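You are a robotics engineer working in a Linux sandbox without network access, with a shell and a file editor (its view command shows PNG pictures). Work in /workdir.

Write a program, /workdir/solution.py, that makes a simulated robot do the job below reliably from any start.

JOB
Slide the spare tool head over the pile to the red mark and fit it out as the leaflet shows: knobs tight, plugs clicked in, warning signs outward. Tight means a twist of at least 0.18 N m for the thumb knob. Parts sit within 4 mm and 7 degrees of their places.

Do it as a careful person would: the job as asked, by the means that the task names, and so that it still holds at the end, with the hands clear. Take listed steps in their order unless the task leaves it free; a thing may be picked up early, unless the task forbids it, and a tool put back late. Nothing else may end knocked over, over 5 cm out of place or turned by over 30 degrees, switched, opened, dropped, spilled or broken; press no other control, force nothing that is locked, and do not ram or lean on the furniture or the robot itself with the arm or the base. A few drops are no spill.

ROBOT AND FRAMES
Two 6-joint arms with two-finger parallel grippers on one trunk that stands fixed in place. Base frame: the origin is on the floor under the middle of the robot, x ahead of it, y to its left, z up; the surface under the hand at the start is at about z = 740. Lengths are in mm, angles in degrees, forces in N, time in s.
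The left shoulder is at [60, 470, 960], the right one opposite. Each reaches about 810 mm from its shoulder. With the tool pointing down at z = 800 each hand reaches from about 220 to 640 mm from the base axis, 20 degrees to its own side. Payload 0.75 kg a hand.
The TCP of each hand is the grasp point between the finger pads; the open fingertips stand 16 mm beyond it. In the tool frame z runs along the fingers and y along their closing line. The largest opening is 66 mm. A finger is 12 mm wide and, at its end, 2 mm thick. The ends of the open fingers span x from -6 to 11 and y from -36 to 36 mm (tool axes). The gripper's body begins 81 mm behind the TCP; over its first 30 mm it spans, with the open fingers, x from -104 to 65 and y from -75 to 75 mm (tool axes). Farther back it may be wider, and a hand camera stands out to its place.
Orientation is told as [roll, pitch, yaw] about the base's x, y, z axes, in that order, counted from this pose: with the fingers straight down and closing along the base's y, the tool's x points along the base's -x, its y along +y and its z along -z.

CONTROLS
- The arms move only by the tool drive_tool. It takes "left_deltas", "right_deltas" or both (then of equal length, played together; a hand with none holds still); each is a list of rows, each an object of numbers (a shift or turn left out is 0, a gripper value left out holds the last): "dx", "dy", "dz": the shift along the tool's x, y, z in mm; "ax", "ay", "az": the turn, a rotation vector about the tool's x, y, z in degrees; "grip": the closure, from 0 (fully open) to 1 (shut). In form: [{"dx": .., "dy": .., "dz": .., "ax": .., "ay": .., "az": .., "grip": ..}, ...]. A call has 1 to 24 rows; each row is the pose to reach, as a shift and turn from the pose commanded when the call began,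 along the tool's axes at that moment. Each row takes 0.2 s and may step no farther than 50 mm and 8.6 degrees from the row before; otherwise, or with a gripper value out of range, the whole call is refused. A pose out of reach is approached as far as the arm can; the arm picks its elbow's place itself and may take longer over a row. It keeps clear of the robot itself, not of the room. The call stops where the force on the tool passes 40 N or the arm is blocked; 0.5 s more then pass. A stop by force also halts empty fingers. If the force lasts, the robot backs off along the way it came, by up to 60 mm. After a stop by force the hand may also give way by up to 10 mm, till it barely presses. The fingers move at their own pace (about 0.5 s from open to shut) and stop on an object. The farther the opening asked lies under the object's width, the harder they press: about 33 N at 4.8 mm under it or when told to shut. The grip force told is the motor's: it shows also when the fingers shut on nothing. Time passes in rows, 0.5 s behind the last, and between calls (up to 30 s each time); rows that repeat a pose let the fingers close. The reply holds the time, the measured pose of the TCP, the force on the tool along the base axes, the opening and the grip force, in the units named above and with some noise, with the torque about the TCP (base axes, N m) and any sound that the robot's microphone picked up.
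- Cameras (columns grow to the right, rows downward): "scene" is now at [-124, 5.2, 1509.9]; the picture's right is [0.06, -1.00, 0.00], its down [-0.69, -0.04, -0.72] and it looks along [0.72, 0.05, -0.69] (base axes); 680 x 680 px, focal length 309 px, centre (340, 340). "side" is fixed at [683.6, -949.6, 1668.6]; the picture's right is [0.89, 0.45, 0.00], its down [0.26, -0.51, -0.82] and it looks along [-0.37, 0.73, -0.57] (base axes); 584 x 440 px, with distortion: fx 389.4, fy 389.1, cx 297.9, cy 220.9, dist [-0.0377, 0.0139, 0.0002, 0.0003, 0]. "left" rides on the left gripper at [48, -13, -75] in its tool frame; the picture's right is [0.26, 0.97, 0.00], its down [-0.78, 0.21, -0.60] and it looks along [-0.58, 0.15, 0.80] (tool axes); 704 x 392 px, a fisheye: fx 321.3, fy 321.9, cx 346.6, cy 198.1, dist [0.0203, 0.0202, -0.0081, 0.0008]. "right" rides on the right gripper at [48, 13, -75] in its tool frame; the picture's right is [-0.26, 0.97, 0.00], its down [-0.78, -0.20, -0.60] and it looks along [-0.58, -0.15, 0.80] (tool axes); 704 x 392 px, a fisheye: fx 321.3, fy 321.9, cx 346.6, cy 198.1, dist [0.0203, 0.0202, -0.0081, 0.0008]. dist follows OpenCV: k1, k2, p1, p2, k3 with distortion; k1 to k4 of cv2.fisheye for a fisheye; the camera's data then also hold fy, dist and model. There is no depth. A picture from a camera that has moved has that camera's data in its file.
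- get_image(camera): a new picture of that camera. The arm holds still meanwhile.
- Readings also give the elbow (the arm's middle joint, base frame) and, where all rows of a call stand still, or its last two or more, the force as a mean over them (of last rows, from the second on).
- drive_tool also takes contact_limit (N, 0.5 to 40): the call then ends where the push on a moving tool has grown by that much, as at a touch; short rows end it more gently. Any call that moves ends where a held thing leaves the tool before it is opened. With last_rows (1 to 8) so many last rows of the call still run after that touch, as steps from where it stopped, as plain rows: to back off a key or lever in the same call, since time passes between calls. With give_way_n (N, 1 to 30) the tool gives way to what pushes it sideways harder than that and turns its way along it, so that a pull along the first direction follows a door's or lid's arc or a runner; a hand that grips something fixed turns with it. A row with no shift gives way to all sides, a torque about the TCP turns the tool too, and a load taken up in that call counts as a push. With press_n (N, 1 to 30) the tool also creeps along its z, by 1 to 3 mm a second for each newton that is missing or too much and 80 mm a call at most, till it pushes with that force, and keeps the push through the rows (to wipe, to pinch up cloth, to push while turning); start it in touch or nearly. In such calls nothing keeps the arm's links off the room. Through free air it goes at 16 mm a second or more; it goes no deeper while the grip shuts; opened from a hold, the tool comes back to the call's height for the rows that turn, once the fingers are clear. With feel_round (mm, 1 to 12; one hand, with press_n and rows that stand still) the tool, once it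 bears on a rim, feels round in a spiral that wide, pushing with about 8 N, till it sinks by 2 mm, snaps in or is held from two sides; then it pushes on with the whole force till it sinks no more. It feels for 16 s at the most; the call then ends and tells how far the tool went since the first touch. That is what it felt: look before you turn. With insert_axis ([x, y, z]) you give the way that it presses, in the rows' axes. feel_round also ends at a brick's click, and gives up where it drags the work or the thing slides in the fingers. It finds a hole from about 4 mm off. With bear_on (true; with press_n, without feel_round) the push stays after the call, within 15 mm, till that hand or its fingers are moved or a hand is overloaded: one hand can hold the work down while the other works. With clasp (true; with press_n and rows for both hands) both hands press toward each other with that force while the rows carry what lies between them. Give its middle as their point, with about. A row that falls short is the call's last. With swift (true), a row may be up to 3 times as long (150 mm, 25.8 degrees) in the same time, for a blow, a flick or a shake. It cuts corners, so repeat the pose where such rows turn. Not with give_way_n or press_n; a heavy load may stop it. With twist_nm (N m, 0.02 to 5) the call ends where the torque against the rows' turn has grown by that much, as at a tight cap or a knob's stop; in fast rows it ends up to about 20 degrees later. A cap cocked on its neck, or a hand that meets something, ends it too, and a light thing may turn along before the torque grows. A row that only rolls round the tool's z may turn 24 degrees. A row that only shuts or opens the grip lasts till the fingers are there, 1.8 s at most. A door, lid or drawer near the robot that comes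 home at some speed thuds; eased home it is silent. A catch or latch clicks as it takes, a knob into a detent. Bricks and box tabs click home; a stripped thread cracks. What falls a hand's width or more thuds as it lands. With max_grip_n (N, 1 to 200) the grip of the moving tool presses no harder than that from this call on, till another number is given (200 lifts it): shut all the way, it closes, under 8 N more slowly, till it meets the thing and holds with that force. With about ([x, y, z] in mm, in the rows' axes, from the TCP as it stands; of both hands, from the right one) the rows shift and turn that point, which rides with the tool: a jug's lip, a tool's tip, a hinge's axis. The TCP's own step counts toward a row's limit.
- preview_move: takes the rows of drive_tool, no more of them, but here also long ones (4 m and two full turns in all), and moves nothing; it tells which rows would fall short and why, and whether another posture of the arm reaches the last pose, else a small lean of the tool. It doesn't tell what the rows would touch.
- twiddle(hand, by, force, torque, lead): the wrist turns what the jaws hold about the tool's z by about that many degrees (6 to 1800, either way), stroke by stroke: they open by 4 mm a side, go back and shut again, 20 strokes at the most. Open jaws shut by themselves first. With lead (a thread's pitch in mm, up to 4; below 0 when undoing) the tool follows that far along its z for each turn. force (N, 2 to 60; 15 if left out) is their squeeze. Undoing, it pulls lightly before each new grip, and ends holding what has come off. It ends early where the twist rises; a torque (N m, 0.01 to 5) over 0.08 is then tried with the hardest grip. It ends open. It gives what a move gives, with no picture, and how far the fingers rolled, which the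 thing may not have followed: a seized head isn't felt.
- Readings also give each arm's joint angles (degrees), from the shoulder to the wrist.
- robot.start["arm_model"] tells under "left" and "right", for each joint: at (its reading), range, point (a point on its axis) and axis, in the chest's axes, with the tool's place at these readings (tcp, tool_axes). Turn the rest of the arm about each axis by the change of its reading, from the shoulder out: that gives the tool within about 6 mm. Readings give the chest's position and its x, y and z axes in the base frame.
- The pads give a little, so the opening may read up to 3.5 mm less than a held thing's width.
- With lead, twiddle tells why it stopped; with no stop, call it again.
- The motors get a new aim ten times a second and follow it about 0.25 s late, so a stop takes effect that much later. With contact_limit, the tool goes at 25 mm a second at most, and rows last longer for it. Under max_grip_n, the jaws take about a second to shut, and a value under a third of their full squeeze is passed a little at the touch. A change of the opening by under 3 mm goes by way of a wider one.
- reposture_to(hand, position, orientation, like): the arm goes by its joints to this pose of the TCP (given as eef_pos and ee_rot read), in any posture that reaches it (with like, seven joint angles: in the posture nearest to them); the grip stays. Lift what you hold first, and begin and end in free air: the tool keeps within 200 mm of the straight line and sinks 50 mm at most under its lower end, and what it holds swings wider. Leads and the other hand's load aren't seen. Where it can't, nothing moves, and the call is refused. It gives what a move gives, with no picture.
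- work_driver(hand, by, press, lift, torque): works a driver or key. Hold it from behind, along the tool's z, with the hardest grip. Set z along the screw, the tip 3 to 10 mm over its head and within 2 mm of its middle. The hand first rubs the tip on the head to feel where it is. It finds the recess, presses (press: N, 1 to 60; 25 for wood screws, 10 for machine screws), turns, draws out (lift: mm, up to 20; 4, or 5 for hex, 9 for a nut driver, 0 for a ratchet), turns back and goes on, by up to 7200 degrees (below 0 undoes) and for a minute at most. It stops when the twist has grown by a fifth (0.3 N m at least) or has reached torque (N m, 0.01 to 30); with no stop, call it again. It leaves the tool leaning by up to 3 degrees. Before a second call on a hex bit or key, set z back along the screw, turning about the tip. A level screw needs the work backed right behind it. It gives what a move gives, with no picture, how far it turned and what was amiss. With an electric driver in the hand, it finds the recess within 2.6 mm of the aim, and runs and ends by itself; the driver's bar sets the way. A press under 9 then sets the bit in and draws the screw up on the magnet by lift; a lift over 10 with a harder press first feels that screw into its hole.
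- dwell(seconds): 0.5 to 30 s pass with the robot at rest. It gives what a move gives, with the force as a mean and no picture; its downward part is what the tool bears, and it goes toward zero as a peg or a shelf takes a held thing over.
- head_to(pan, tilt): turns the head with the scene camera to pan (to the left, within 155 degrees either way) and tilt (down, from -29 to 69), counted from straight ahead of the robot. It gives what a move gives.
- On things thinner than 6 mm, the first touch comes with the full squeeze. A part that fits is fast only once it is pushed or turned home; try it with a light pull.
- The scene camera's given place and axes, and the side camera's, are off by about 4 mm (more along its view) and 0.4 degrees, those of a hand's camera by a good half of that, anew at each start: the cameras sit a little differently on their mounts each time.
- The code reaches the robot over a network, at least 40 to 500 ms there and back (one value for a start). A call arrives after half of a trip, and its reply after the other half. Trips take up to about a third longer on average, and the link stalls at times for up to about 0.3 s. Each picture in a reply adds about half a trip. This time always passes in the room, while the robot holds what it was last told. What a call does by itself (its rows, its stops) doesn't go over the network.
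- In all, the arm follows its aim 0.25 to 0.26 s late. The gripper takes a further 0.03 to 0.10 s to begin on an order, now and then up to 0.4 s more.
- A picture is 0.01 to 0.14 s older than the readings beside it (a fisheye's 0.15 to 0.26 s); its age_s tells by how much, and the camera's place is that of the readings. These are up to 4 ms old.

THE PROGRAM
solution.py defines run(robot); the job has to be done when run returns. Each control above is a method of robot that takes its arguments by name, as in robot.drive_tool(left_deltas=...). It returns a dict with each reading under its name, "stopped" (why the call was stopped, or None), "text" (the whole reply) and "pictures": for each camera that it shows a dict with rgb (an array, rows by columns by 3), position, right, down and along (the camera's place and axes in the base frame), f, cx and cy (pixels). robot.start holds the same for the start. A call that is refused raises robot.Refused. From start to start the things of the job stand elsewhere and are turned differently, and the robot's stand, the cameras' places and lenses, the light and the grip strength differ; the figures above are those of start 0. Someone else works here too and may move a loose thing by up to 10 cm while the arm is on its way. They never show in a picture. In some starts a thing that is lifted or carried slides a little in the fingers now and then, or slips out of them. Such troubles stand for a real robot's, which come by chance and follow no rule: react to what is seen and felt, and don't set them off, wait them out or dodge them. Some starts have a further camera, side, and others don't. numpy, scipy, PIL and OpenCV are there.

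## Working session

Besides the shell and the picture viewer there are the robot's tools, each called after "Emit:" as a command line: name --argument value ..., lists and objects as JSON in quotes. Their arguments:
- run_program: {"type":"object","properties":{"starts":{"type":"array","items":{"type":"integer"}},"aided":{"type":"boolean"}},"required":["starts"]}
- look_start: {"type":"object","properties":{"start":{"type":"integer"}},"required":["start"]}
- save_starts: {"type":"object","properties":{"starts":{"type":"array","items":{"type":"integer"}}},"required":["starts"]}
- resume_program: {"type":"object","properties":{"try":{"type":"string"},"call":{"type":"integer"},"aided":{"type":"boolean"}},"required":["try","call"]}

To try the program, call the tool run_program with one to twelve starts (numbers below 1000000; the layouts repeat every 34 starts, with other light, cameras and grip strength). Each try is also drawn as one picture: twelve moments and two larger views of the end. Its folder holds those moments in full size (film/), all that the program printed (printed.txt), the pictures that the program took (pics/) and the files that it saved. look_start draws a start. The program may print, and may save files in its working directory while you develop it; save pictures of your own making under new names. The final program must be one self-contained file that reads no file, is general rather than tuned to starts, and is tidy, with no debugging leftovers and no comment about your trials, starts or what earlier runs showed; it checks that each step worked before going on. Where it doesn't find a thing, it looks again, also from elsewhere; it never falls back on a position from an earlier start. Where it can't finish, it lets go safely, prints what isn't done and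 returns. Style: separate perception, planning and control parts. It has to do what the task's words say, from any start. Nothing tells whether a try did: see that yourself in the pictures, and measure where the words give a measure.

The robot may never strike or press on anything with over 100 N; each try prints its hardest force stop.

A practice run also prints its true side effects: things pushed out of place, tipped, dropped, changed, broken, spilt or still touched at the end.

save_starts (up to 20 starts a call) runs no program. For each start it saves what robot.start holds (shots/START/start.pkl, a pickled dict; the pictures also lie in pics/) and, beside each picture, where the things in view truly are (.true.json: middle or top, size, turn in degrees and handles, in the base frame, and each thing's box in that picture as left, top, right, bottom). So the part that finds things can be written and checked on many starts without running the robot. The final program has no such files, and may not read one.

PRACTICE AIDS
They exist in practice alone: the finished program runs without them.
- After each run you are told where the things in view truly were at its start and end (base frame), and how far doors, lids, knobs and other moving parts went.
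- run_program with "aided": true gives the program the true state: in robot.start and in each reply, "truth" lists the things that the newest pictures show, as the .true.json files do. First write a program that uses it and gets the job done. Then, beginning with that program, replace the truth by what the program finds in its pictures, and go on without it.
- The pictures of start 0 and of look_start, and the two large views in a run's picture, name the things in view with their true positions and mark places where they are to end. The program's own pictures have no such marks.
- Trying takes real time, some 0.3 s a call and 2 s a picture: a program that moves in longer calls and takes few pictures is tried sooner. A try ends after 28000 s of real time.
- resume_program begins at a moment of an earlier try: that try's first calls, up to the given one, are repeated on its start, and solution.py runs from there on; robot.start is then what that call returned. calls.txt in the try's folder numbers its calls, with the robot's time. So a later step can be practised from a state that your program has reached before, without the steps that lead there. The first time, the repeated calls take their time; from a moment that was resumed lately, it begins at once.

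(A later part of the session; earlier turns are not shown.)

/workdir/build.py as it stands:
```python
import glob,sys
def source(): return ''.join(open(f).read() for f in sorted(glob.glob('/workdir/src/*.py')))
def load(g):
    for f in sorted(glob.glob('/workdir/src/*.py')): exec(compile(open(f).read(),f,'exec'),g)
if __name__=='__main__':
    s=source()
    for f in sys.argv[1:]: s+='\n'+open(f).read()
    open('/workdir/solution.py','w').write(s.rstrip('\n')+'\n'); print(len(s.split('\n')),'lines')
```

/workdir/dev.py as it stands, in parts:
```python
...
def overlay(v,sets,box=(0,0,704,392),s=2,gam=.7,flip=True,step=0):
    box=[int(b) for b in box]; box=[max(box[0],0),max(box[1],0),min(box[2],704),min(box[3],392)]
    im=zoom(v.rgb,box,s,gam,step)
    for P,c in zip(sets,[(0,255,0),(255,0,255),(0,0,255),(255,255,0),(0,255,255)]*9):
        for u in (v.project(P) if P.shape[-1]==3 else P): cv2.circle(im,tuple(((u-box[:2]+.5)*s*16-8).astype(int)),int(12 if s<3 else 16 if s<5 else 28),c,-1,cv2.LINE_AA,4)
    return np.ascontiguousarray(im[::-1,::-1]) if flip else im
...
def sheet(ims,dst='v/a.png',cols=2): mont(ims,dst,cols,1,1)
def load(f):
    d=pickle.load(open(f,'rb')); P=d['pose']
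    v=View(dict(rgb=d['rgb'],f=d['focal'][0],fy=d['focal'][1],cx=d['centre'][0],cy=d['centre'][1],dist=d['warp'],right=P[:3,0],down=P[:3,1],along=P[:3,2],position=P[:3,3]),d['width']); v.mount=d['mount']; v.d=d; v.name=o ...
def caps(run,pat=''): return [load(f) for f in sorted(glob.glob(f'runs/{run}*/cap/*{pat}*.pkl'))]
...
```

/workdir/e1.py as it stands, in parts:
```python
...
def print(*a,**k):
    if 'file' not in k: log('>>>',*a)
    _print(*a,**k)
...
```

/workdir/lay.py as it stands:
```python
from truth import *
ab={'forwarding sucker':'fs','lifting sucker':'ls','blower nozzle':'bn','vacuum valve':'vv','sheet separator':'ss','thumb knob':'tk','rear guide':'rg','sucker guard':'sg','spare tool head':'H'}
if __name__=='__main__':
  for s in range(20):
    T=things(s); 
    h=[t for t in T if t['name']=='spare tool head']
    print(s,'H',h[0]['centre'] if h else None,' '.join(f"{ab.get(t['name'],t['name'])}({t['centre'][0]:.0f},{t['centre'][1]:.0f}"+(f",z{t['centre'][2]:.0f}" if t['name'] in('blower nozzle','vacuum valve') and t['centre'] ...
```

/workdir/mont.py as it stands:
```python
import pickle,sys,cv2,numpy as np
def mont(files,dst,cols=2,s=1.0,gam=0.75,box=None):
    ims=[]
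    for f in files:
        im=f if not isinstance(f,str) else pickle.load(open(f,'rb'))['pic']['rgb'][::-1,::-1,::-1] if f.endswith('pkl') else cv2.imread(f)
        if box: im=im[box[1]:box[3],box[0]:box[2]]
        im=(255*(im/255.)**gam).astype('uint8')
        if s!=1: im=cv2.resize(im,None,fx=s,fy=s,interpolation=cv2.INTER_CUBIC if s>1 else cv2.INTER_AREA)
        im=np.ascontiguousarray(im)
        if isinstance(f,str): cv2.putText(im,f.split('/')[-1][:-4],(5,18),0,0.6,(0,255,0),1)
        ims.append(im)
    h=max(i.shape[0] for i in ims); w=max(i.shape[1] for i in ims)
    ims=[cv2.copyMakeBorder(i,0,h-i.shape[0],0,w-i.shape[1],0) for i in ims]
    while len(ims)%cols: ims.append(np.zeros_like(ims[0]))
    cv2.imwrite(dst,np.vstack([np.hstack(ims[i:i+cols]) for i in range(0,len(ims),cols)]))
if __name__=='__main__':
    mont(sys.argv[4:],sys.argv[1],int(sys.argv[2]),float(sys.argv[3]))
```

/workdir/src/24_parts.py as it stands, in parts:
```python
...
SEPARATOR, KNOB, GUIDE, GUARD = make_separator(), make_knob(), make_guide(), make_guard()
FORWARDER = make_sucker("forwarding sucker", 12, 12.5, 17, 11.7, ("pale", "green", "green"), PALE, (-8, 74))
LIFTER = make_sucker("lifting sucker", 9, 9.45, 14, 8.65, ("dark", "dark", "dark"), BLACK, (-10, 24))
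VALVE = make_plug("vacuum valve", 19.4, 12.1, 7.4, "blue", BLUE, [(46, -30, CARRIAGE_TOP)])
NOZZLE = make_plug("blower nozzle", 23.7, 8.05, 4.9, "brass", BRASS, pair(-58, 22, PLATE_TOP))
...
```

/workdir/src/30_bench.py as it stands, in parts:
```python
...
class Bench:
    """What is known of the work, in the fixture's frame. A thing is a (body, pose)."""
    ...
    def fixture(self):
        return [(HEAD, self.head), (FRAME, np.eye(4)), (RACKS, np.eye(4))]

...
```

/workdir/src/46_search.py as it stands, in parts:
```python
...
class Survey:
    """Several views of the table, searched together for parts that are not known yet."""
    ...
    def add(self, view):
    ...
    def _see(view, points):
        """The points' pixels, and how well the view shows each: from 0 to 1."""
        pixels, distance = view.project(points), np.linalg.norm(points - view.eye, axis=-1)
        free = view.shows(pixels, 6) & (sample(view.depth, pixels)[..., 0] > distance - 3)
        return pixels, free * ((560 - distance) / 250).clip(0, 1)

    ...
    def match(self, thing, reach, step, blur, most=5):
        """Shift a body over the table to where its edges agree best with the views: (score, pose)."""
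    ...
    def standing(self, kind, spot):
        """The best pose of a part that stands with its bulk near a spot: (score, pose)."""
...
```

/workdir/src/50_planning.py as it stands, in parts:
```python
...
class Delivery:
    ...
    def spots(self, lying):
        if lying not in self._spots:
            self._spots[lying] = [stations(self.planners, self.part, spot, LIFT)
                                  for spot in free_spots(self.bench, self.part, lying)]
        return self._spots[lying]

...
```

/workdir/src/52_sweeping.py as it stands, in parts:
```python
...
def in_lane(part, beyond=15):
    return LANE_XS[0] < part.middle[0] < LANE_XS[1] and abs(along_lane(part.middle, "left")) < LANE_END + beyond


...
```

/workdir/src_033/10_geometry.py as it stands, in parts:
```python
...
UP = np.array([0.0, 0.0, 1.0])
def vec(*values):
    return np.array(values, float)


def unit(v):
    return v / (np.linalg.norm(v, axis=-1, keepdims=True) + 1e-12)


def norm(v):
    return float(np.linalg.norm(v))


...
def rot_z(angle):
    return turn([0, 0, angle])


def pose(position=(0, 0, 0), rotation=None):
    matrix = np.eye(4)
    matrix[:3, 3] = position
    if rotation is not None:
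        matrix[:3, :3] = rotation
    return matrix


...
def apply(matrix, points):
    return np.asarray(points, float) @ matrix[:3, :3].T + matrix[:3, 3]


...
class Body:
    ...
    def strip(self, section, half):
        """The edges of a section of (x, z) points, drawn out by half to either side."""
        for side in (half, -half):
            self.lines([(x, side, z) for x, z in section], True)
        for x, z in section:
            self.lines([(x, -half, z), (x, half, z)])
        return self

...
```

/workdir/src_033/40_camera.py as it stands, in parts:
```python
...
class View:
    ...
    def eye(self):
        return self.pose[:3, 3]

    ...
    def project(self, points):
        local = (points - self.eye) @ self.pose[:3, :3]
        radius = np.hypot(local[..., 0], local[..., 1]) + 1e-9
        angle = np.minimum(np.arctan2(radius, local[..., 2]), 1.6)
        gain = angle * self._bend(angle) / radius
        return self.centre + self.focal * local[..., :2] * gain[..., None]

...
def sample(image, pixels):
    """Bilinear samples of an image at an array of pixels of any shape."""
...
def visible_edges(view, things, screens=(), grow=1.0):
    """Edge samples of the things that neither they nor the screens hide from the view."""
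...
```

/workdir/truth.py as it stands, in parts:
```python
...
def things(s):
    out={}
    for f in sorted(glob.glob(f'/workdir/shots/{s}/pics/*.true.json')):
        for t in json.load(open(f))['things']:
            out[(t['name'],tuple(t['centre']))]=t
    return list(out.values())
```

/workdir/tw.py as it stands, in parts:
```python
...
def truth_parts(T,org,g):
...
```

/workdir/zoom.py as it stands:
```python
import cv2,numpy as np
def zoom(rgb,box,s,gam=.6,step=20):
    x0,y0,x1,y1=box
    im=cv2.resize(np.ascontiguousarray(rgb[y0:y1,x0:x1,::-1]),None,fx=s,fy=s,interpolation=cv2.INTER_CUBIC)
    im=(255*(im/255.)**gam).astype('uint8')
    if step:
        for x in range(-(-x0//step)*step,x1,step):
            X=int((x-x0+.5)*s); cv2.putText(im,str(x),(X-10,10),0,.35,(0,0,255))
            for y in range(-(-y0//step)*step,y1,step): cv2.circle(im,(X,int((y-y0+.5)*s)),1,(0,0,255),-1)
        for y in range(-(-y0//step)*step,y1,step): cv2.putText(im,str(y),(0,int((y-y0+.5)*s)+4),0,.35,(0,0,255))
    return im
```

```bash
cd /workdir; cat truth.py; ls shots; python -c "
from truth import *
import os
for s in sorted(map(int,os.listdir('shots'))):
    T=things(s)
    for t in (T.values() if isinstance(T,dict) else T):
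        if 'guard' in t['name']: print(s,{k:v for k,v in t.items() if k!='box'})
" | cut -c1-250
```

```text
import json,glob
def things(s):
    out={}
    for f in sorted(glob.glob(f'/workdir/shots/{s}/pics/*.true.json')):
        for t in json.load(open(f))['things']:
            out[(t['name'],tuple(t['centre']))]=t
    return list(out.values())
0
1
10
11
12
13
14
15
16
17
18
19
2
3
4
5
6
7
8
9
0 {'name': 'sucker guard', 'centre': [565.0, -235.0, 764.0], 'size': [90.0, 4.0, 48.0], 'yaw': -90.0, 'tilt': 0, 'foot_top_z': [740.0, 788.0]}
1 {'name': 'sucker guard', 'centre': [615.0, -385.0, 764.0], 'size': [90.0, 4.0, 48.0], 'yaw': -90.0, 'tilt': 0, 'foot_top_z': [740.0, 788.0]}
2 {'name': 'sucker guard', 'centre': [565.0, -335.0, 764.0], 'size': [90.0, 4.0, 48.0], 'yaw': -90.0, 'tilt': 0, 'foot_top_z': [740.0, 788.0]}
3 {'name': 'sucker guard', 'centre': [565.0, -235.0, 764.0], 'size': [90.0, 4.0, 48.0], 'yaw': -90.0, 'tilt': 0, 'foot_top_z': [740.0, 788.0]}
4 {'name': 'sucker guard', 'centre': [615.0, -385.0, 764.0], 'size': [90.0, 4.0, 48.0], 'yaw': -90.0, 'tilt': 0, 'foot_top_z': [740.0, 788.0]}
5 {'name': 'sucker guard', 'centre': [565.0, -285.0, 764.0], 'size': [90.0, 4.0, 48.0], 'yaw': -90.0, 'tilt': 0, 'foot_top_z': [740.0, 788.0]}
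6 {'name': 'sucker guard', 'centre': [515.0, -335.0, 764.0], 'size': [90.0, 4.0, 48.0], 'yaw': -90.0, 'tilt': 0, 'foot_top_z': [740.0, 788.0]}
7 {'name': 'sucker guard', 'centre': [615.0, -335.0, 764.0], 'size': [90.0, 4.0, 48.0], 'yaw': -90.0, 'tilt': 0, 'foot_top_z': [740.0, 788.0]}
8 {'name': 'sucker guard', 'centre': [565.0, -535.0, 764.0], 'size': [90.0, 4.0, 48.0], 'yaw': -90.0, 'tilt': 0, 'foot_top_z': [740.0, 788.0]}
9 {'name': 'sucker guard', 'centre': [565.0, -335.0, 764.0], 'size': [90.0, 4.0, 48.0], 'yaw': -90.0, 'tilt': 0, 'foot_top_z': [740.0, 788.0]}
10 {'name': 'sucker guard', 'centre': [565.0, -335.0, 764.0], 'size': [90.0, 4.0, 48.0], 'yaw': -90.0, 'tilt': 0, 'foot_top_z': [740.0, 788.0]}
11 {'name': 'sucker guard', 'centre': [665.0, -285.0, 764.0], 'size': [90.0, 4.0, 48.0], 'yaw': -90.0, 'tilt': 0, 'foot_top_z': [740.0, 788.0]}
12 {'name': 'sucker guard', 'centre': [665.0, -285.0, 764.0], 'size': [90.0, 4.0, 48.0], 'yaw': -90.0, 'tilt': 0, 'foot_top_z': [740.0, 788.0]}
13 {'name': 'sucker guard', 'centre': [565.0, -385.0, 764.0], 'size': [90.0, 4.0, 48.0], 'yaw': -90.0, 'tilt': 0, 'foot_top_z': [740.0, 788.0]}
14 {'name': 'sucker guard', 'centre': [565.0, -235.0, 764.0], 'size': [90.0, 4.0, 48.0], 'yaw': -90.0, 'tilt': 0, 'foot_top_z': [740.0, 788.0]}
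15 {'name': 'sucker guard', 'centre': [565.0, -435.0, 764.0], 'size': [90.0, 4.0, 48.0], 'yaw': -90.0, 'tilt': 0, 'foot_top_z': [740.0, 788.0]}
16 {'name': 'sucker guard', 'centre': [565.0, -385.0, 764.0], 'size': [90.0, 4.0, 48.0], 'yaw': -90.0, 'tilt': 0, 'foot_top_z': [740.0, 788.0]}
17 {'name': 'sucker guard', 'centre': [565.0, -335.0, 764.0], 'size': [90.0, 4.0, 48.0], 'yaw': -90.0, 'tilt': 0, 'foot_top_z': [740.0, 788.0]}
18 {'name': 'sucker guard', 'centre': [565.0, -335.0, 764.0], 'size': [90.0, 4.0, 48.0], 'yaw': -90.0, 'tilt': 0, 'foot_top_z': [740.0, 788.0]}
19 {'name': 'sucker guard', 'centre': [565.0, -435.0, 764.0], 'size': [90.0, 4.0, 48.0], 'yaw': -90.0, 'tilt': 0, 'foot_top_z': [740.0, 788.0]}
```

```bash
cd /workdir; cat src/40_camera.py; cat sv.py; cat s1.py
```

```text
# =============================================================================
# Perception: pictures, and fitting a body's edges to them
# =============================================================================

class View:
    """One picture of a hand camera. Its pose is the best belief and may be refined."""

    def __init__(self, picture, width=0.0):
        self.width = width              # the hand's opening
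        self.mount = np.eye(4)          # the camera in the tool's frame
        self.rgb = np.ascontiguousarray(picture["rgb"])
        self.focal = vec(picture["f"], picture["fy"])
        self.centre = vec(picture["cx"], picture["cy"])
        self.warp = np.array(picture["dist"], float)
        u, _, vt = np.linalg.svd(np.c_[picture["right"], picture["down"], picture["along"]])
        self.read_pose = pose(picture["position"], u @ vt)
        self.pose = self.read_pose.copy()
        self.tone = np.log(cv2.GaussianBlur(self.rgb.astype(np.float32), (0, 0), 0.7) + 20)
        self.size = vec(self.rgb.shape[1], self.rgb.shape[0])
        self._grain, self._light = {}, None

    @property
    def light(self):
        if self._light is None:
            self._light = (self.rgb.astype(np.float32) / 255) ** 2.2
        return self._light

    def thrift(self):
        """Free the memory of what can be worked out again."""
        self._grain, self._light = {}, None

    @property
    def eye(self):
        return self.pose[:3, 3]

    @property
    def tool(self):
        return self.pose @ inverse(self.mount)

    def fingers(self):
        return fingers_at(self.tool, self.width)

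    def _bend(self, angle):
        a2, k = angle * angle, self.warp
        return 1 + a2 * (k[0] + a2 * (k[1] + a2 * (k[2] + a2 * k[3])))

    def project(self, points):
        local = (points - self.eye) @ self.pose[:3, :3]
        radius = np.hypot(local[..., 0], local[..., 1]) + 1e-9
        angle = np.minimum(np.arctan2(radius, local[..., 2]), 1.6)
        gain = angle * self._bend(angle) / radius
        return self.centre + self.focal * local[..., :2] * gain[..., None]

    def rays(self, pixels):
        flat = (np.asarray(pixels, float) - self.centre) / self.focal
        radius = np.linalg.norm(flat, axis=-1, keepdims=True) + 1e-9
        angle = radius
        for _ in range(6):
            angle = radius / self._bend(angle)
        local = np.concatenate([flat / radius * np.sin(angle), np.cos(angle)], -1)
        return local @ self.pose[:3, :3].T

    def on_level(self, pixels, z):
        rays = self.rays(pixels)
        return self.eye + rays * ((z - self.eye[2]) / np.minimum(rays[..., 2:], -1e-3))

    def shows(self, pixels, border=4):
        inside = ((pixels > border) & (pixels < self.size - 1 - border)).all(-1)
        return inside & (np.linalg.norm(pixels - self.centre, axis=-1) < 352 - border)

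    def grain(self, blur):
        """Edge direction (as a doubled angle) per pixel, saturating with contrast, in bytes about 128."""
        if blur not in self._grain:
            gx = cv2.Sobel(self.tone, cv2.CV_32F, 1, 0, scale=1 / 8)
            gy = cv2.Sobel(self.tone, cv2.CV_32F, 0, 1, scale=1 / 8)
            xx, xy, yy = (gx * gx).mean(2), (gx * gy).mean(2), (gy * gy).mean(2)
            field = np.dstack([xx - yy, 2 * xy]) / (xx + yy + 0.03 ** 2)[..., None]
            field = cv2.GaussianBlur(field, (0, 0), blur) if blur else field
            self._grain[blur] = (field * 127 + 128.5).astype(np.uint8)
        return self._grain[blur]


def sample(image, pixels):
    """Bilinear samples of an image at an array of pixels of any shape."""
    flat = pixels.reshape(-1, 2).astype(np.float32)
    padded = np.zeros((-(-len(flat) // 1024) * 1024, 2), np.float32)
    padded[:len(flat)] = flat
    out = cv2.remap(image, padded.reshape(-1, 1024, 2), None, cv2.INTER_LINEAR,
                    borderMode=cv2.BORDER_REPLICATE)
    return out.reshape(len(padded), -1)[:len(flat)].reshape(pixels.shape[:-1] + (-1,))


def hidden(eye, points, things, grow):
    """Which points lie behind any of the things, a list of (body, pose)."""
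    mask = np.zeros(len(points), bool)
    for body, where in things:
        back = inverse(where)
        mask |= body.hides(apply(back, eye), apply(back, points), grow)
    return mask


def depth_image(view, things, coarseness=3):
    """For each pixel, how far the view reaches before it meets one of the things, a little grown."""
    pixels = np.stack(np.meshgrid(*[np.arange((coarseness - 1) / 2, size, coarseness) for size in view.size]), -1)
    rays = view.rays(pixels.reshape(-1, 2))
    depth = np.full(len(rays), 5000.0)
    for body, where in things:
        eye, local = apply(inverse(where), view.eye), rays @ where[:3, :3]
        near = np.linalg.norm(np.cross(local, body.middle - eye), axis=1) < body.radius + 2
        depth[near] = np.minimum(depth[near], body.entries(eye, local[near], 1.0).min(0))
    depth = cv2.erode(depth.reshape(pixels.shape[:2]).astype(np.float32), np.ones((2, 2)))
    return cv2.resize(depth, None, fx=coarseness, fy=coarseness, interpolation=cv2.INTER_NEAREST)


def visible_edges(view, things, screens=(), grow=1.0):
    """Edge samples of the things that neither they nor the screens hide from the view."""
    points, tangents = [], []
    for body, where in things:
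        p, t = body.outline(apply(inverse(where), view.eye))
        points.append(apply(where, p))
        tangents.append(t @ where[:3, :3].T)
    points, tangents = np.vstack(points), np.vstack(tangents)
    keep = view.shows(view.project(points))
    keep &= np.abs((unit(points - view.eye) * tangents).sum(1)) < 0.97
    points, tangents = points[keep], tangents[keep]
    keep = ~hidden(view.eye, points, things, -0.15) & ~hidden(view.eye, points, screens, grow)
    return points[keep], tangents[keep]


def edge_normals(view, points, tangents):
    pixels = view.project(points)
    along = unit(view.project(points + 0.2 * tangents) - pixels)
    return pixels, np.stack([-along[..., 1], along[..., 0]], -1)


def edge_agreement(view, pixels, normals, blur=0):
    """Per sample, from -1 to 1: does the picture have an edge of that direction there?"""
    field = (sample(view.grain(blur), pixels).astype(np.float32) - 128) / 127
    nx, ny = normals[..., 0], normals[..., 1]
    return (field[..., 0] * (nx * nx - ny * ny) + field[..., 1] * 2 * nx * ny) * view.shows(pixels)


def nearest_edges(view, pixels, normals, reach):
    """Offset along each normal to the likeliest edge within reach, and its weight."""
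    steps = np.arange(-np.ceil(reach) - 1.5, np.ceil(reach) + 1.6, 0.5)
    line = pixels[:, None] + steps[:, None] * normals[:, None]
    along = np.stack([normals[:, 1], -normals[:, 0]], -1)[:, None]
    rows = [sample(view.tone, line + k * along) for k in (-1, 0, 1)]
    mean = sum(rows) / 3
    across = np.sqrt(((mean[:, 2:] - mean[:, :-2]) ** 2).mean(2))
    aside = np.sqrt((((rows[2] - rows[0]) / 2)[:, 1:-1] ** 2).mean(2))
    low, mid, high = across[:, :-2], across[:, 1:-1], across[:, 2:]
    clarity = (mid ** 2 - 2 * aside[:, 1:-1] ** 2).clip(0) / (mid ** 2 + 0.035 ** 2)
    merit = clarity * mid ** 0.25 * ((mid >= low) & (mid > high))
    merit = merit * np.exp(-0.5 * (steps[2:-2] / (0.7 * reach)) ** 2)
    i, k = np.arange(len(pixels)), merit.argmax(1)
    offsets = steps[2:-2][k]
    for _ in range(2):
        offsets = offsets + edge_centres(view, pixels + offsets[:, None] * normals, normals)
    return offsets, clarity[i, k] * (merit[i, k] > 0)


def edge_centres(view, pixels, normals):
    """Offset along each normal to the middle of the step in light that lies near the pixel."""
    steps = np.arange(-2, 2.1, 0.5)
    line = pixels[:, None] + np.r_[steps - 0.25, 2.25][:, None] * normals[:, None]
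    along = np.stack([normals[:, 1], -normals[:, 0]], -1)[:, None]
    rises = np.diff(sum(sample(view.light, line + k * along) for k in (-1, 0, 1)), axis=1)
    weights = (rises * rises[:, 3:6].sum(1, keepdims=True)).sum(2).clip(0) ** 2 + 1e-15
    return weights @ steps / weights.sum(1)


class Fit:
    """Result of an edge fit: the motion found, and how well the picture bears it out."""

    def __init__(self, motion, support, count, covariance):
        self.motion, self.support, self.count = motion, support, count
        self.covariance = covariance
        self.spread = np.sqrt(np.diag(covariance).clip(0))


def fit_edges(view, points, tangents, pivot, freedom, reaches=(6, 4, 3, 2, 1.5, 1.5)):
    """Move edge samples rigidly till they lie on the picture's edges.

    freedom is a 6 x n matrix: its columns are the twists about the pivot that are
    allowed, each as large as one standard deviation of what is known beforehand.
    """
    count = freedom.shape[1]
    state, covariance, support = np.zeros(count), freedom @ freedom.T, 0.0
    if len(points) < 8:
        return Fit(np.eye(4), 0.0, len(points), covariance)
    for reach in reaches:
        motion = nudged(np.eye(4), freedom @ state, pivot)
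        moved = apply(motion, points)
        pixels, normals = edge_normals(view, moved, tangents @ motion[:3, :3].T)
        offsets, weights = nearest_edges(view, pixels, normals, reach)
        weights = weights * view.shows(pixels)
        pull = np.stack([((view.project(moved + 0.1 * axis) - pixels) * normals).sum(1) * 10
                         for axis in np.eye(3)], 1)
        lever = moved - apply(motion, pivot)
        slope = np.c_[pull, np.radians(np.cross(lever, pull))] @ freedom
        change = np.zeros(count)
        for _ in range(4):
            miss = offsets - slope @ change
            trust = weights / (1 + (miss / (0.45 * reach)) ** 2) ** 2 / max(1.0, 0.5 * reach) ** 2
            info = slope.T @ (slope * trust[:, None]) + np.eye(count)
            change = np.linalg.solve(info, slope.T @ (trust * offsets) - state)
        state += change
        support = float(np.mean(weights * (np.abs(offsets - slope @ change) < 1.0)))
        covariance = freedom @ np.linalg.solve(info, freedom.T)
    return Fit(nudged(np.eye(4), freedom @ state, pivot), support, len(points), covariance)


def best_swing(view, points, tangents, spans, step, blur):
    """Search turns about the eye that bring the edge samples onto edges; best first."""
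    pixels, normals = edge_normals(view, points, tangents)
    axes = view.pose[:3, :3].T
    flow = np.stack([view.project(apply(nudged(np.eye(4), np.r_[0, 0, 0, axis], view.eye), points))
                     - pixels for axis in axes], -1)
    grids = [np.arange(-round(s / d), round(s / d) + 1) * d
             for s, d in zip(spans, (step, step, 2 * step))]
    turns = np.stack(np.meshgrid(*grids, indexing="ij"), -1).reshape(-1, 3)
    scores = np.concatenate([
        edge_agreement(view, pixels + np.einsum("pij,tj->tpi", flow, part), normals, blur).mean(1)
        for part in np.array_split(turns, 1 + len(turns) * len(points) // 400000)])
    best = []
    for i in np.argsort(-scores)[:200]:
        if len(best) < 3 and all(norm(turns[i] - other) > 4 * step for other in best):
            best.append(turns[i])
    return [nudged(np.eye(4), np.r_[0, 0, 0, t @ axes], view.eye) for t in best]

from dev import *
from truth import things
from tw import truth_parts
from lay import ab
RUNS={12:'027_start12',**{s:f'028_start{s}/' for s in(0,2,4,6,7,11,16,17)}}
def data(s):
    T=things(s)
    if s==12: T.append(dict(name='sheet separator',centre=[657,-468,774],yaw=-137))
    h=[t for t in T if t['name']=='spare tool head'][0]; org=np.array([h['centre'][0]+1,h['centre'][1]-1,740.])
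    V=[load(f) for f in sorted(glob.glob(f'runs/{RUNS[s]}/cap/*.pkl'))]
    V=[v for v in V if v.d['fit'] or 'sv' in v.name]
    B=Bench(pose(-org)); return B,V,truth_parts(T,org,globals())
from sv import *
for s in map(int,sys.argv[1:]):
    B,V,P=data(s); t0=time.time(); S=Survey(B.fixture())
    for v in V: S.add(v)
    t1=time.time(); L=S.leaflet(); print('==',s,len(S.views),round(t1-t0,1),'leaf',round(S.ls,2),L is not None and (L[:2,3].round(),round(heading(L[:,0]),1)),round(time.time()-t1,1)); t0=time.time()
    known=B.fixture()+[(LEAFLET,L)]*(L is not None); out=[]
    for k in [GUIDE,GUARD,SEPARATOR,VALVE,NOZZLE,KNOB,FORWARDER,LIFTER]:
        F=S.find(k,len(k.seats),known); o=f'{ab[k.name]}{S.log}'
        if len(F)<len(k.seats): F+=S.find(k,len(k.seats)-len(F),known+[(k.body,w) for w in F],True); o+=f'lying{S.log}'
        for w in F:
            p=min(P,key=lambda p:norm(apply(p.pose,p.kind.bulk)-apply(w,k.bulk))); d=norm(apply(p.pose,p.kind.bulk)-apply(w,k.bulk)); known.append((k.body,w))
            if d>2.5 or p.kind is not k: o+=f' BAD{d:.0f}{ab[p.kind.name]}{w[:3,3].round()}'
        if len(F)<len(k.seats): o+=' MISSING'
        out.append(o.replace(', ',' ').replace('0.','.'))
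    print('  ',' '.join(out),round(time.time()-t0,1))
```

```bash
cd /workdir; cat tw.py; cat > s4.py <<'EOF'
from dev import *
from truth import things
from tw import truth_parts
s=4
T=things(s); h=[t for t in T if t['name']=='spare tool head'][0]; org=np.array([h['centre'][0]+1,h['centre'][1]-1,740.])
B=Bench(pose(-org)); V=caps('037_start4','sv'); S=Survey(B)
for v in V: S.add(v)
w=pose((119,69,0)); sk=apply(w,FORWARDER.skin)
R=sorted(S.views,key=lambda v:-S._see(v,sk)[1].sum())
for v in R[:10]: print(v.name,v.eye.round(),round(S._see(v,sk)[1].mean(),2),v.d['fit'])
print(S.match((FORWARDER.body,w),6,1,1.0))
print(S.spots(FORWARDER,44)[:30].round())
ims=[]
for v in R[:6]:
    u=v.project(w[:3,3]+40*UP); ims.append(overlay(v,[visible_edges(v,[(FORWARDER.body,w)],B.fixture())[0][::3]],(u[0]-80,u[1]-60,u[0]+80,u[1]+60),s=3))
sheet(ims,cols=3)
EOF
python s4.py; grep "searched" runs/037_start4/log.txt | cut -c1-400
```

```text
"truth -> parts in the fixture frame"
def truth_parts(T,org,g):
    pose,rot_z,rot_y,Part,np=g['pose'],g['rot_z'],g['rot_y'],g['Part'],g['np']; out=[]
    K={k.name:k for k in g['KINDS']}
    for t in T:
        if t['name'] not in K: continue
        k=K[t['name']]; c=np.array(t['centre'])-org; R=rot_z(t['yaw']+90)
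        if t.get('tilt',0)>45: R=rot_z(t['yaw']-90)@rot_y(90)
        mid=np.array([-17. if k is g['SEPARATOR'] else 0,0,{'thumb knob':14,'vacuum valve':21,'blower nozzle':23,'sucker guard':24,'sheet separator':34.3}.get(k.name,37)])
        P=pose(c-R@mid,R)
        if abs(P[2,3])<1.5 and t.get('tilt',0)<45: P[2,3]=0
        out.append(Part(k,P))
    return out
003_sv [-64. 129. 256.] 0.34 0.6564335227012634
033_sv [ 62. 367. 262.] 0.28 0.6640368103981018
047_sv [  63. -310.  255.] 0.18 0.7087869048118591
012_sv [-106.  142.  323.] 0.18 0.626654326915741
011_sv [ 62. 478. 250.] 0.17 0.6098978519439697
044_sv [-23. 257. 339.] 0.14 0.6413161158561707
002_sv [-151.   79.  279.] 0.13 0.6202871799468994
006_sv [-143.  119.  278.] 0.13 0.702178418636322
030_sv [-23. 369. 337.] 0.05 0.6424192786216736
024_sv [  64. -423.  245.] 0.04 0.6648761630058289
(np.float64(0.3741838325993228), array([[  1.,   0.,   0., 120.],
       [  0.,   1.,   0.,  69.],
       [  0.,   0.,   1.,   0.],
       [  0.,   0.,   0.,   1.]]))
[[ 128.  186.   44.]
 [  44.  -78.   90.]
 [ 204. -174.   44.]
 [ 216.   66.   44.]
 [ 296. -530.   44.]
 [ 208.  -86.   44.]
 [ 236.  -34.   44.]
 [ 296. -266.   44.]
 [ 244. -270.   44.]
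 [  56.  146.   54.]
 [ 208.  -10.   44.]
 [ -88.  130.   54.]
 [ 224.   90.   44.]
 [ -16.  166.   54.]
 [ -28.  -58.  144.]
 [ -44. -146.   90.]
 [ -48.  162.   54.]
 [ -12.   62.  144.]
 [   4.   10.  144.]
 [ -60.  -66.  144.]
 [ -40.   26.  144.]
 [  56.  182.   54.]
 [  40. -158.   90.]
 [ -88.   94.   54.]
 [ 200.  118.   44.]
 [ -84. -110.   54.]
 [ -20. -126.  144.]
 [  44.   90.   90.]
 [  16.  178.   54.]
 [ 288. -222.   44.]]
== searched 47 47 231.5 rg[5 -310 0] rg[5 -400 0] sg[75 -356 0] bn[-164 152 0] bn[-139 191 0] vv[-90 209 0] fs[132 178 0] ls[-216 199 0] ls[-174 356 0] tk[-162 -276 0] tk[-26 -549 0] ss[-84 -220 0] ss[-123 -456 0] missing ['fs']
```

View /workdir/v/a.png

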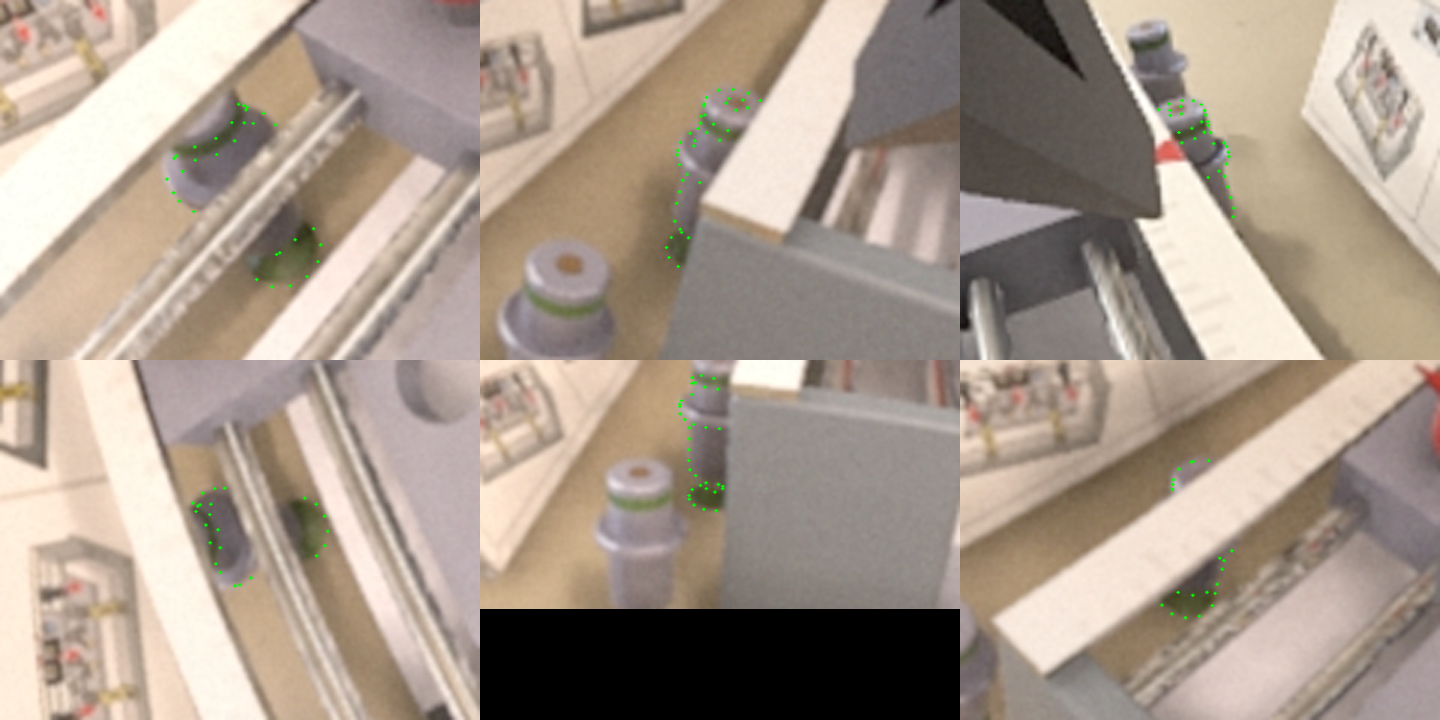

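```bash
cd /workdir; cat > s5.py <<'EOF'
from dev import *
from truth import things
from tw import truth_parts
from lay import ab
def data(run,n=26):
    s=int(run.split('start')[1].strip('/'))%34
    T=things(s); h=[t for t in T if t['name']=='spare tool head'][0]; org=np.array([h['centre'][0]+1,h['centre'][1]-1,740.])
    B=Bench(pose(-org)); V=[load(f) for f in sorted(glob.glob(f'runs/{run}/cap/*sv*.pkl'))[:n]]; V=[v for v in V if v.d['head']>-10]; S=Survey(B)
    for v in V: S.add(v)
    return B,S,truth_parts(T,org,globals())
if __name__=='__main__':
  for run in sys.argv[1:]:
    B,S,P=data(run); t0=time.time()
    print(run,len(S.views),'lane:',[(ab[p.kind.name],p.pose[:2,3].round()) for p in P if in_lane(p)])
    for k in [VALVE,NOZZLE,KNOB,FORWARDER,LIFTER]:
        o=[S.standing(k,vec(x,y,k.bulk[2])) for x in range(115,180,20) for y in range(-250,211,20)]
        tr=[sc for sc,w in o if any(p.kind is k and norm((p.pose-w)[:2,3])<4 for p in P)]
        fl=[(round(sc,2),w[:2,3].round()) for sc,w in o if all(norm((p.pose-w)[:2,3])>25 for p in P)]
        wr=[round(sc,2) for sc,w in o if any(p.kind is not k and norm((p.pose-w)[:2,3])<=25 for p in P)]
        print('  ',ab[k.name],'true',np.round(sorted(set(tr))[::-1][:3],2),'false',max(fl,key=lambda a:a[0]),'other part',max(wr,default=0))
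    print(round(time.time()-t0,1))
EOF
python s5.py 037_start4 037_start11 037_start12 & python s5.py 037_start0 037_start7 033_start16 032_start14 > /tmp/o2; wait; cat /tmp/o2
```

```text
037_start4 26 lane: [('fs', array([119.,  69.])), ('fs', array([130., 178.]))]
   vv true [] false (np.float64(0.2), array([143.,  60.])) other part 0.25
   bn true [] false (np.float64(0.12), array([ 182., -254.])) other part 0.16
   tk true [] false (np.float64(0.24), array([152.,  57.])) other part 0.25
   fs true [0.43 0.42 0.39] false (np.float64(0.13), array([185.,  55.])) other part 0
   ls true [] false (np.float64(0.12), array([ 109., -218.])) other part 0.22
6.4
037_start11 26 lane: [('ls', array([149., 196.])), ('bn', array([140.,  99.]))]
   vv true [] false (np.float64(0.15), array([183., 199.])) other part 0.22
   bn true [0.43 0.43] false (np.float64(0.13), array([176., 200.])) other part 0.21
   tk true [] false (np.float64(0.09), array([143., 164.])) other part 0.13
   fs true [] false (np.float64(0.12), array([167.,  21.])) other part 0.24
   ls true [0.48 0.39 0.35] false (np.float64(0.1), array([113., 101.])) other part 0.08
5.9
037_start12 26 lane: [('fs', array([123.,  39.])), ('vv', array([150., 192.]))]
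   vv true [0.62 0.38] false (np.float64(0.14), array([127., 181.])) other part 0.12
   bn true [] false (np.float64(0.11), array([138.,  62.])) other part 0.3
   tk true [] false (np.float64(0.16), array([148.,  36.])) other part 0.3
   fs true [0.24] false (np.float64(0.12), array([118., 186.])) other part 0.15
   ls true [] false (np.float64(0.12), array([122., 189.])) other part 0.16
6.4
037_start0 26 lane: [('ss', array([ 144., -178.])), ('bn', array([158., 105.]))]
   vv true [] false (np.float64(0.25), array([ 150., -150.])) other part 0.15
   bn true [0.5  0.33] false (np.float64(0.15), array([ 109., -210.])) other part 0.13
   tk true [] false (np.float64(0.18), array([ 178., -171.])) other part 0.17
   fs true [] false (np.float64(0.1), array([ 150., -152.])) other part 0.13
   ls true [] false (np.float64(0.11), array([ 147., -150.])) other part 0.1
6.6
037_start7 26 lane: [('fs', array([156., 144.])), ('ss', array([ 124., -145.])), ('tk', array([ 159., -215.]))]
   vv true [] false (np.float64(0.15), array([104., -48.])) other part 0.24
   bn true [] false (np.float64(0.12), array([ 118., -224.])) other part 0.16
   tk true [0.53 0.47] false (np.float64(0.16), array([109., -50.])) other part 0.2
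   fs true [0.4  0.25] false (np.float64(0.1), array([110., 144.])) other part 0.21
   ls true [] false (np.float64(0.08), array([114., 174.])) other part 0.19
6.3
033_start16 26 lane: []
   vv true [] false (np.float64(0.16), array([ 172., -186.])) other part 0
   bn true [] false (np.float64(0.2), array([ 172., -248.])) other part 0
   tk true [] false (np.float64(0.19), array([ 176., -244.])) other part 0
   fs true [] false (np.float64(0.14), array([158.,  -7.])) other part 0
   ls true [] false (np.float64(0.17), array([ 164., -191.])) other part 0
6.5
032_start14 26 lane: [('bn', array([129., 125.]))]
   vv true [] false (np.float64(0.09), array([146., -65.])) other part 0.19
   bn true [0.51 0.35] false (np.float64(0.09), array([ 106., -222.])) other part 0
   tk true [] false (np.float64(0.09), array([143., 102.])) other part 0.16
   fs true [] false (np.float64(0.1), array([105., 105.])) other part 0.07
   ls true [] false (np.float64(0.1), array([116., 166.])) other part 0.07
5.7
```

```bash
cd /workdir; cat ed.py; cat > s6.py <<'EOF'
from s5 import *
SIGNS=vec(*[(-2.1,s*y,z) for s in(1,-1) for y in(9,14,19,24,29) for z in(18,23,29,35,40)])
RIM=vec(*[(-2.1,y,z) for y in(-38.5,0,38.5) for z in(18,23,29,35,40)],*[(-2.1,y,z) for y in range(-30,31,10) for z in(5,11)])
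for run in sys.argv[1:]:
    B,S,P=data(run); o=[]
    for yaw in(0,180):
        w=S.match((GUARD.body,GUARD.slots[0]@pose(rotation=rot_z(yaw))),3,.5,.8); sc,w=w; r=[]
        for v in S.views:
            facing=-unit(v.eye-w[:3,3])@w[:3,0]
            (pa,wa),(pb,wb)=S._see(v,apply(w,SIGNS)),S._see(v,apply(w,RIM))
            if facing>0.05 and wa.sum()>0 and wb.sum()>0:
                c=np.average(sample(v.tone,pa).mean(1),weights=wa)-np.average(sample(v.tone,pb).mean(1),weights=wb)
                r.append(f'{facing:.1f}/{wa.mean():.1f}:{c:.2f}')
        o.append(f'{yaw} {sc:.2f} '+' '.join(r))
    print(run,' | '.join(o))
EOF
python s6.py 037_start19 037_start4 037_start11 037_start12 037_start0 037_start7 033_start16 032_start14 033_start3 033_start9 032_start8 032_start6
```

```text
def sub(f,a,b,n=1):
    import glob
    f=glob.glob('/workdir/src/'+f+'*')[0] if '.' not in f else f
    s=open(f).read(); assert s.count(a)>=1,(f,a); assert n==0 or s.count(a)==n,(f,a,s.count(a)); open(f,'w').write(s.replace(a,b))
def between(f,a,b,new):
    "replace from the start of a up to (not including) b"
    import glob
    f=glob.glob('/workdir/src/'+f+'*')[0] if '.' not in f else f
    s=open(f).read(); i=s.index(a); j=s.index(b,i+1) if b else len(s); open(f,'w').write(s[:i]+new+s[j:])
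037_start19 0 0.64 0.4/0.2:0.96 0.5/0.4:1.08 0.4/0.3:0.82 0.4/0.6:0.99 0.2/1.0:0.45 0.1/0.9:0.31 0.6/0.2:1.17 0.1/0.7:0.20 | 180 0.64 0.2/0.5:-0.08
037_start4 0 0.59 0.5/0.2:0.98 0.5/0.4:1.16 0.4/0.3:1.02 0.4/0.6:1.13 0.6/1.0:0.99 0.3/1.0:0.93 | 180 0.55 
037_start11 0 0.72 0.5/0.2:1.02 0.5/0.5:1.09 0.6/0.5:1.17 0.6/0.7:1.12 0.6/0.4:1.01 0.6/0.6:1.15 0.5/1.0:1.09 0.5/1.0:1.07 0.8/0.3:0.71 0.7/0.1:0.99 0.7/0.1:0.72 0.2/1.0:0.58 | 180 0.69 
037_start12 0 0.69 0.5/0.2:0.92 0.6/0.5:1.07 0.5/0.7:1.02 0.6/0.4:1.01 0.6/0.6:1.08 0.5/1.0:1.03 0.2/1.0:0.48 0.7/0.5:0.92 0.5/0.5:1.06 0.4/0.9:0.90 | 180 0.70 
037_start0 0 0.72 0.5/0.3:1.06 0.7/0.4:0.98 0.3/0.3:0.43 0.5/0.6:1.15 0.5/0.4:1.11 0.6/0.7:1.15 0.2/1.0:0.53 0.7/0.6:1.06 0.7/0.5:1.18 | 180 0.68 0.1/1.0:-0.08
037_start7 0 0.68 0.5/0.4:1.10 0.6/0.0:1.02 0.5/0.3:1.20 0.5/0.3:0.98 0.5/0.6:1.15 0.3/0.9:0.83 0.3/1.0:0.85 0.8/0.3:0.78 0.7/0.5:1.17 | 180 0.66 
033_start16 0 0.67 0.4/0.4:0.94 0.3/0.0:0.36 0.5/0.3:1.17 0.4/0.3:1.01 0.4/0.5:1.09 0.1/1.0:0.51 0.7/0.3:0.78 0.1/1.0:0.29 0.7/0.6:1.13 0.4/1.0:1.03 | 180 0.65 0.2/0.4:-0.07
032_start14 0 0.67 0.5/0.3:1.10 0.7/0.4:1.00 0.4/0.9:0.88 0.5/0.5:1.11 0.5/0.5:1.09 0.6/0.7:1.15 0.1/1.0:0.37 0.5/1.0:1.04 | 180 0.63 0.1/1.0:-0.05
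033_start3 0 0.68 0.5/0.3:1.18 0.3/0.3:0.58 0.5/0.6:1.24 0.5/0.4:1.15 0.6/0.7:1.23 0.1/1.0:0.35 0.4/1.0:1.09 0.7/0.7:1.05 0.7/0.5:1.25 | 180 0.64 0.2/1.0:-0.05
033_start9 0 0.65 0.4/0.4:1.08 0.5/0.4:1.08 0.4/0.1:1.13 0.4/0.3:1.04 0.4/0.5:1.07 0.1/1.0:0.42 0.1/0.9:0.56 0.7/0.1:0.69 0.3/0.9:0.97 | 180 0.60 0.2/0.9:-0.04
032_start8 0 0.54 0.5/0.4:0.08 0.4/0.2:0.59 0.4/0.5:1.00 0.1/0.9:0.53 0.8/0.7:1.02 0.6/0.2:1.14 | 180 0.50 0.1/1.0:-0.05
032_start6 0 0.69 0.4/0.4:0.96 0.3/0.0:0.40 0.5/0.4:1.13 0.5/0.4:1.06 0.4/0.4:1.04 0.4/0.3:1.11 0.5/1.0:1.12 0.2/0.9:0.64 0.2/0.8:0.45 | 180 0.66 0.3/0.1:0.00
```

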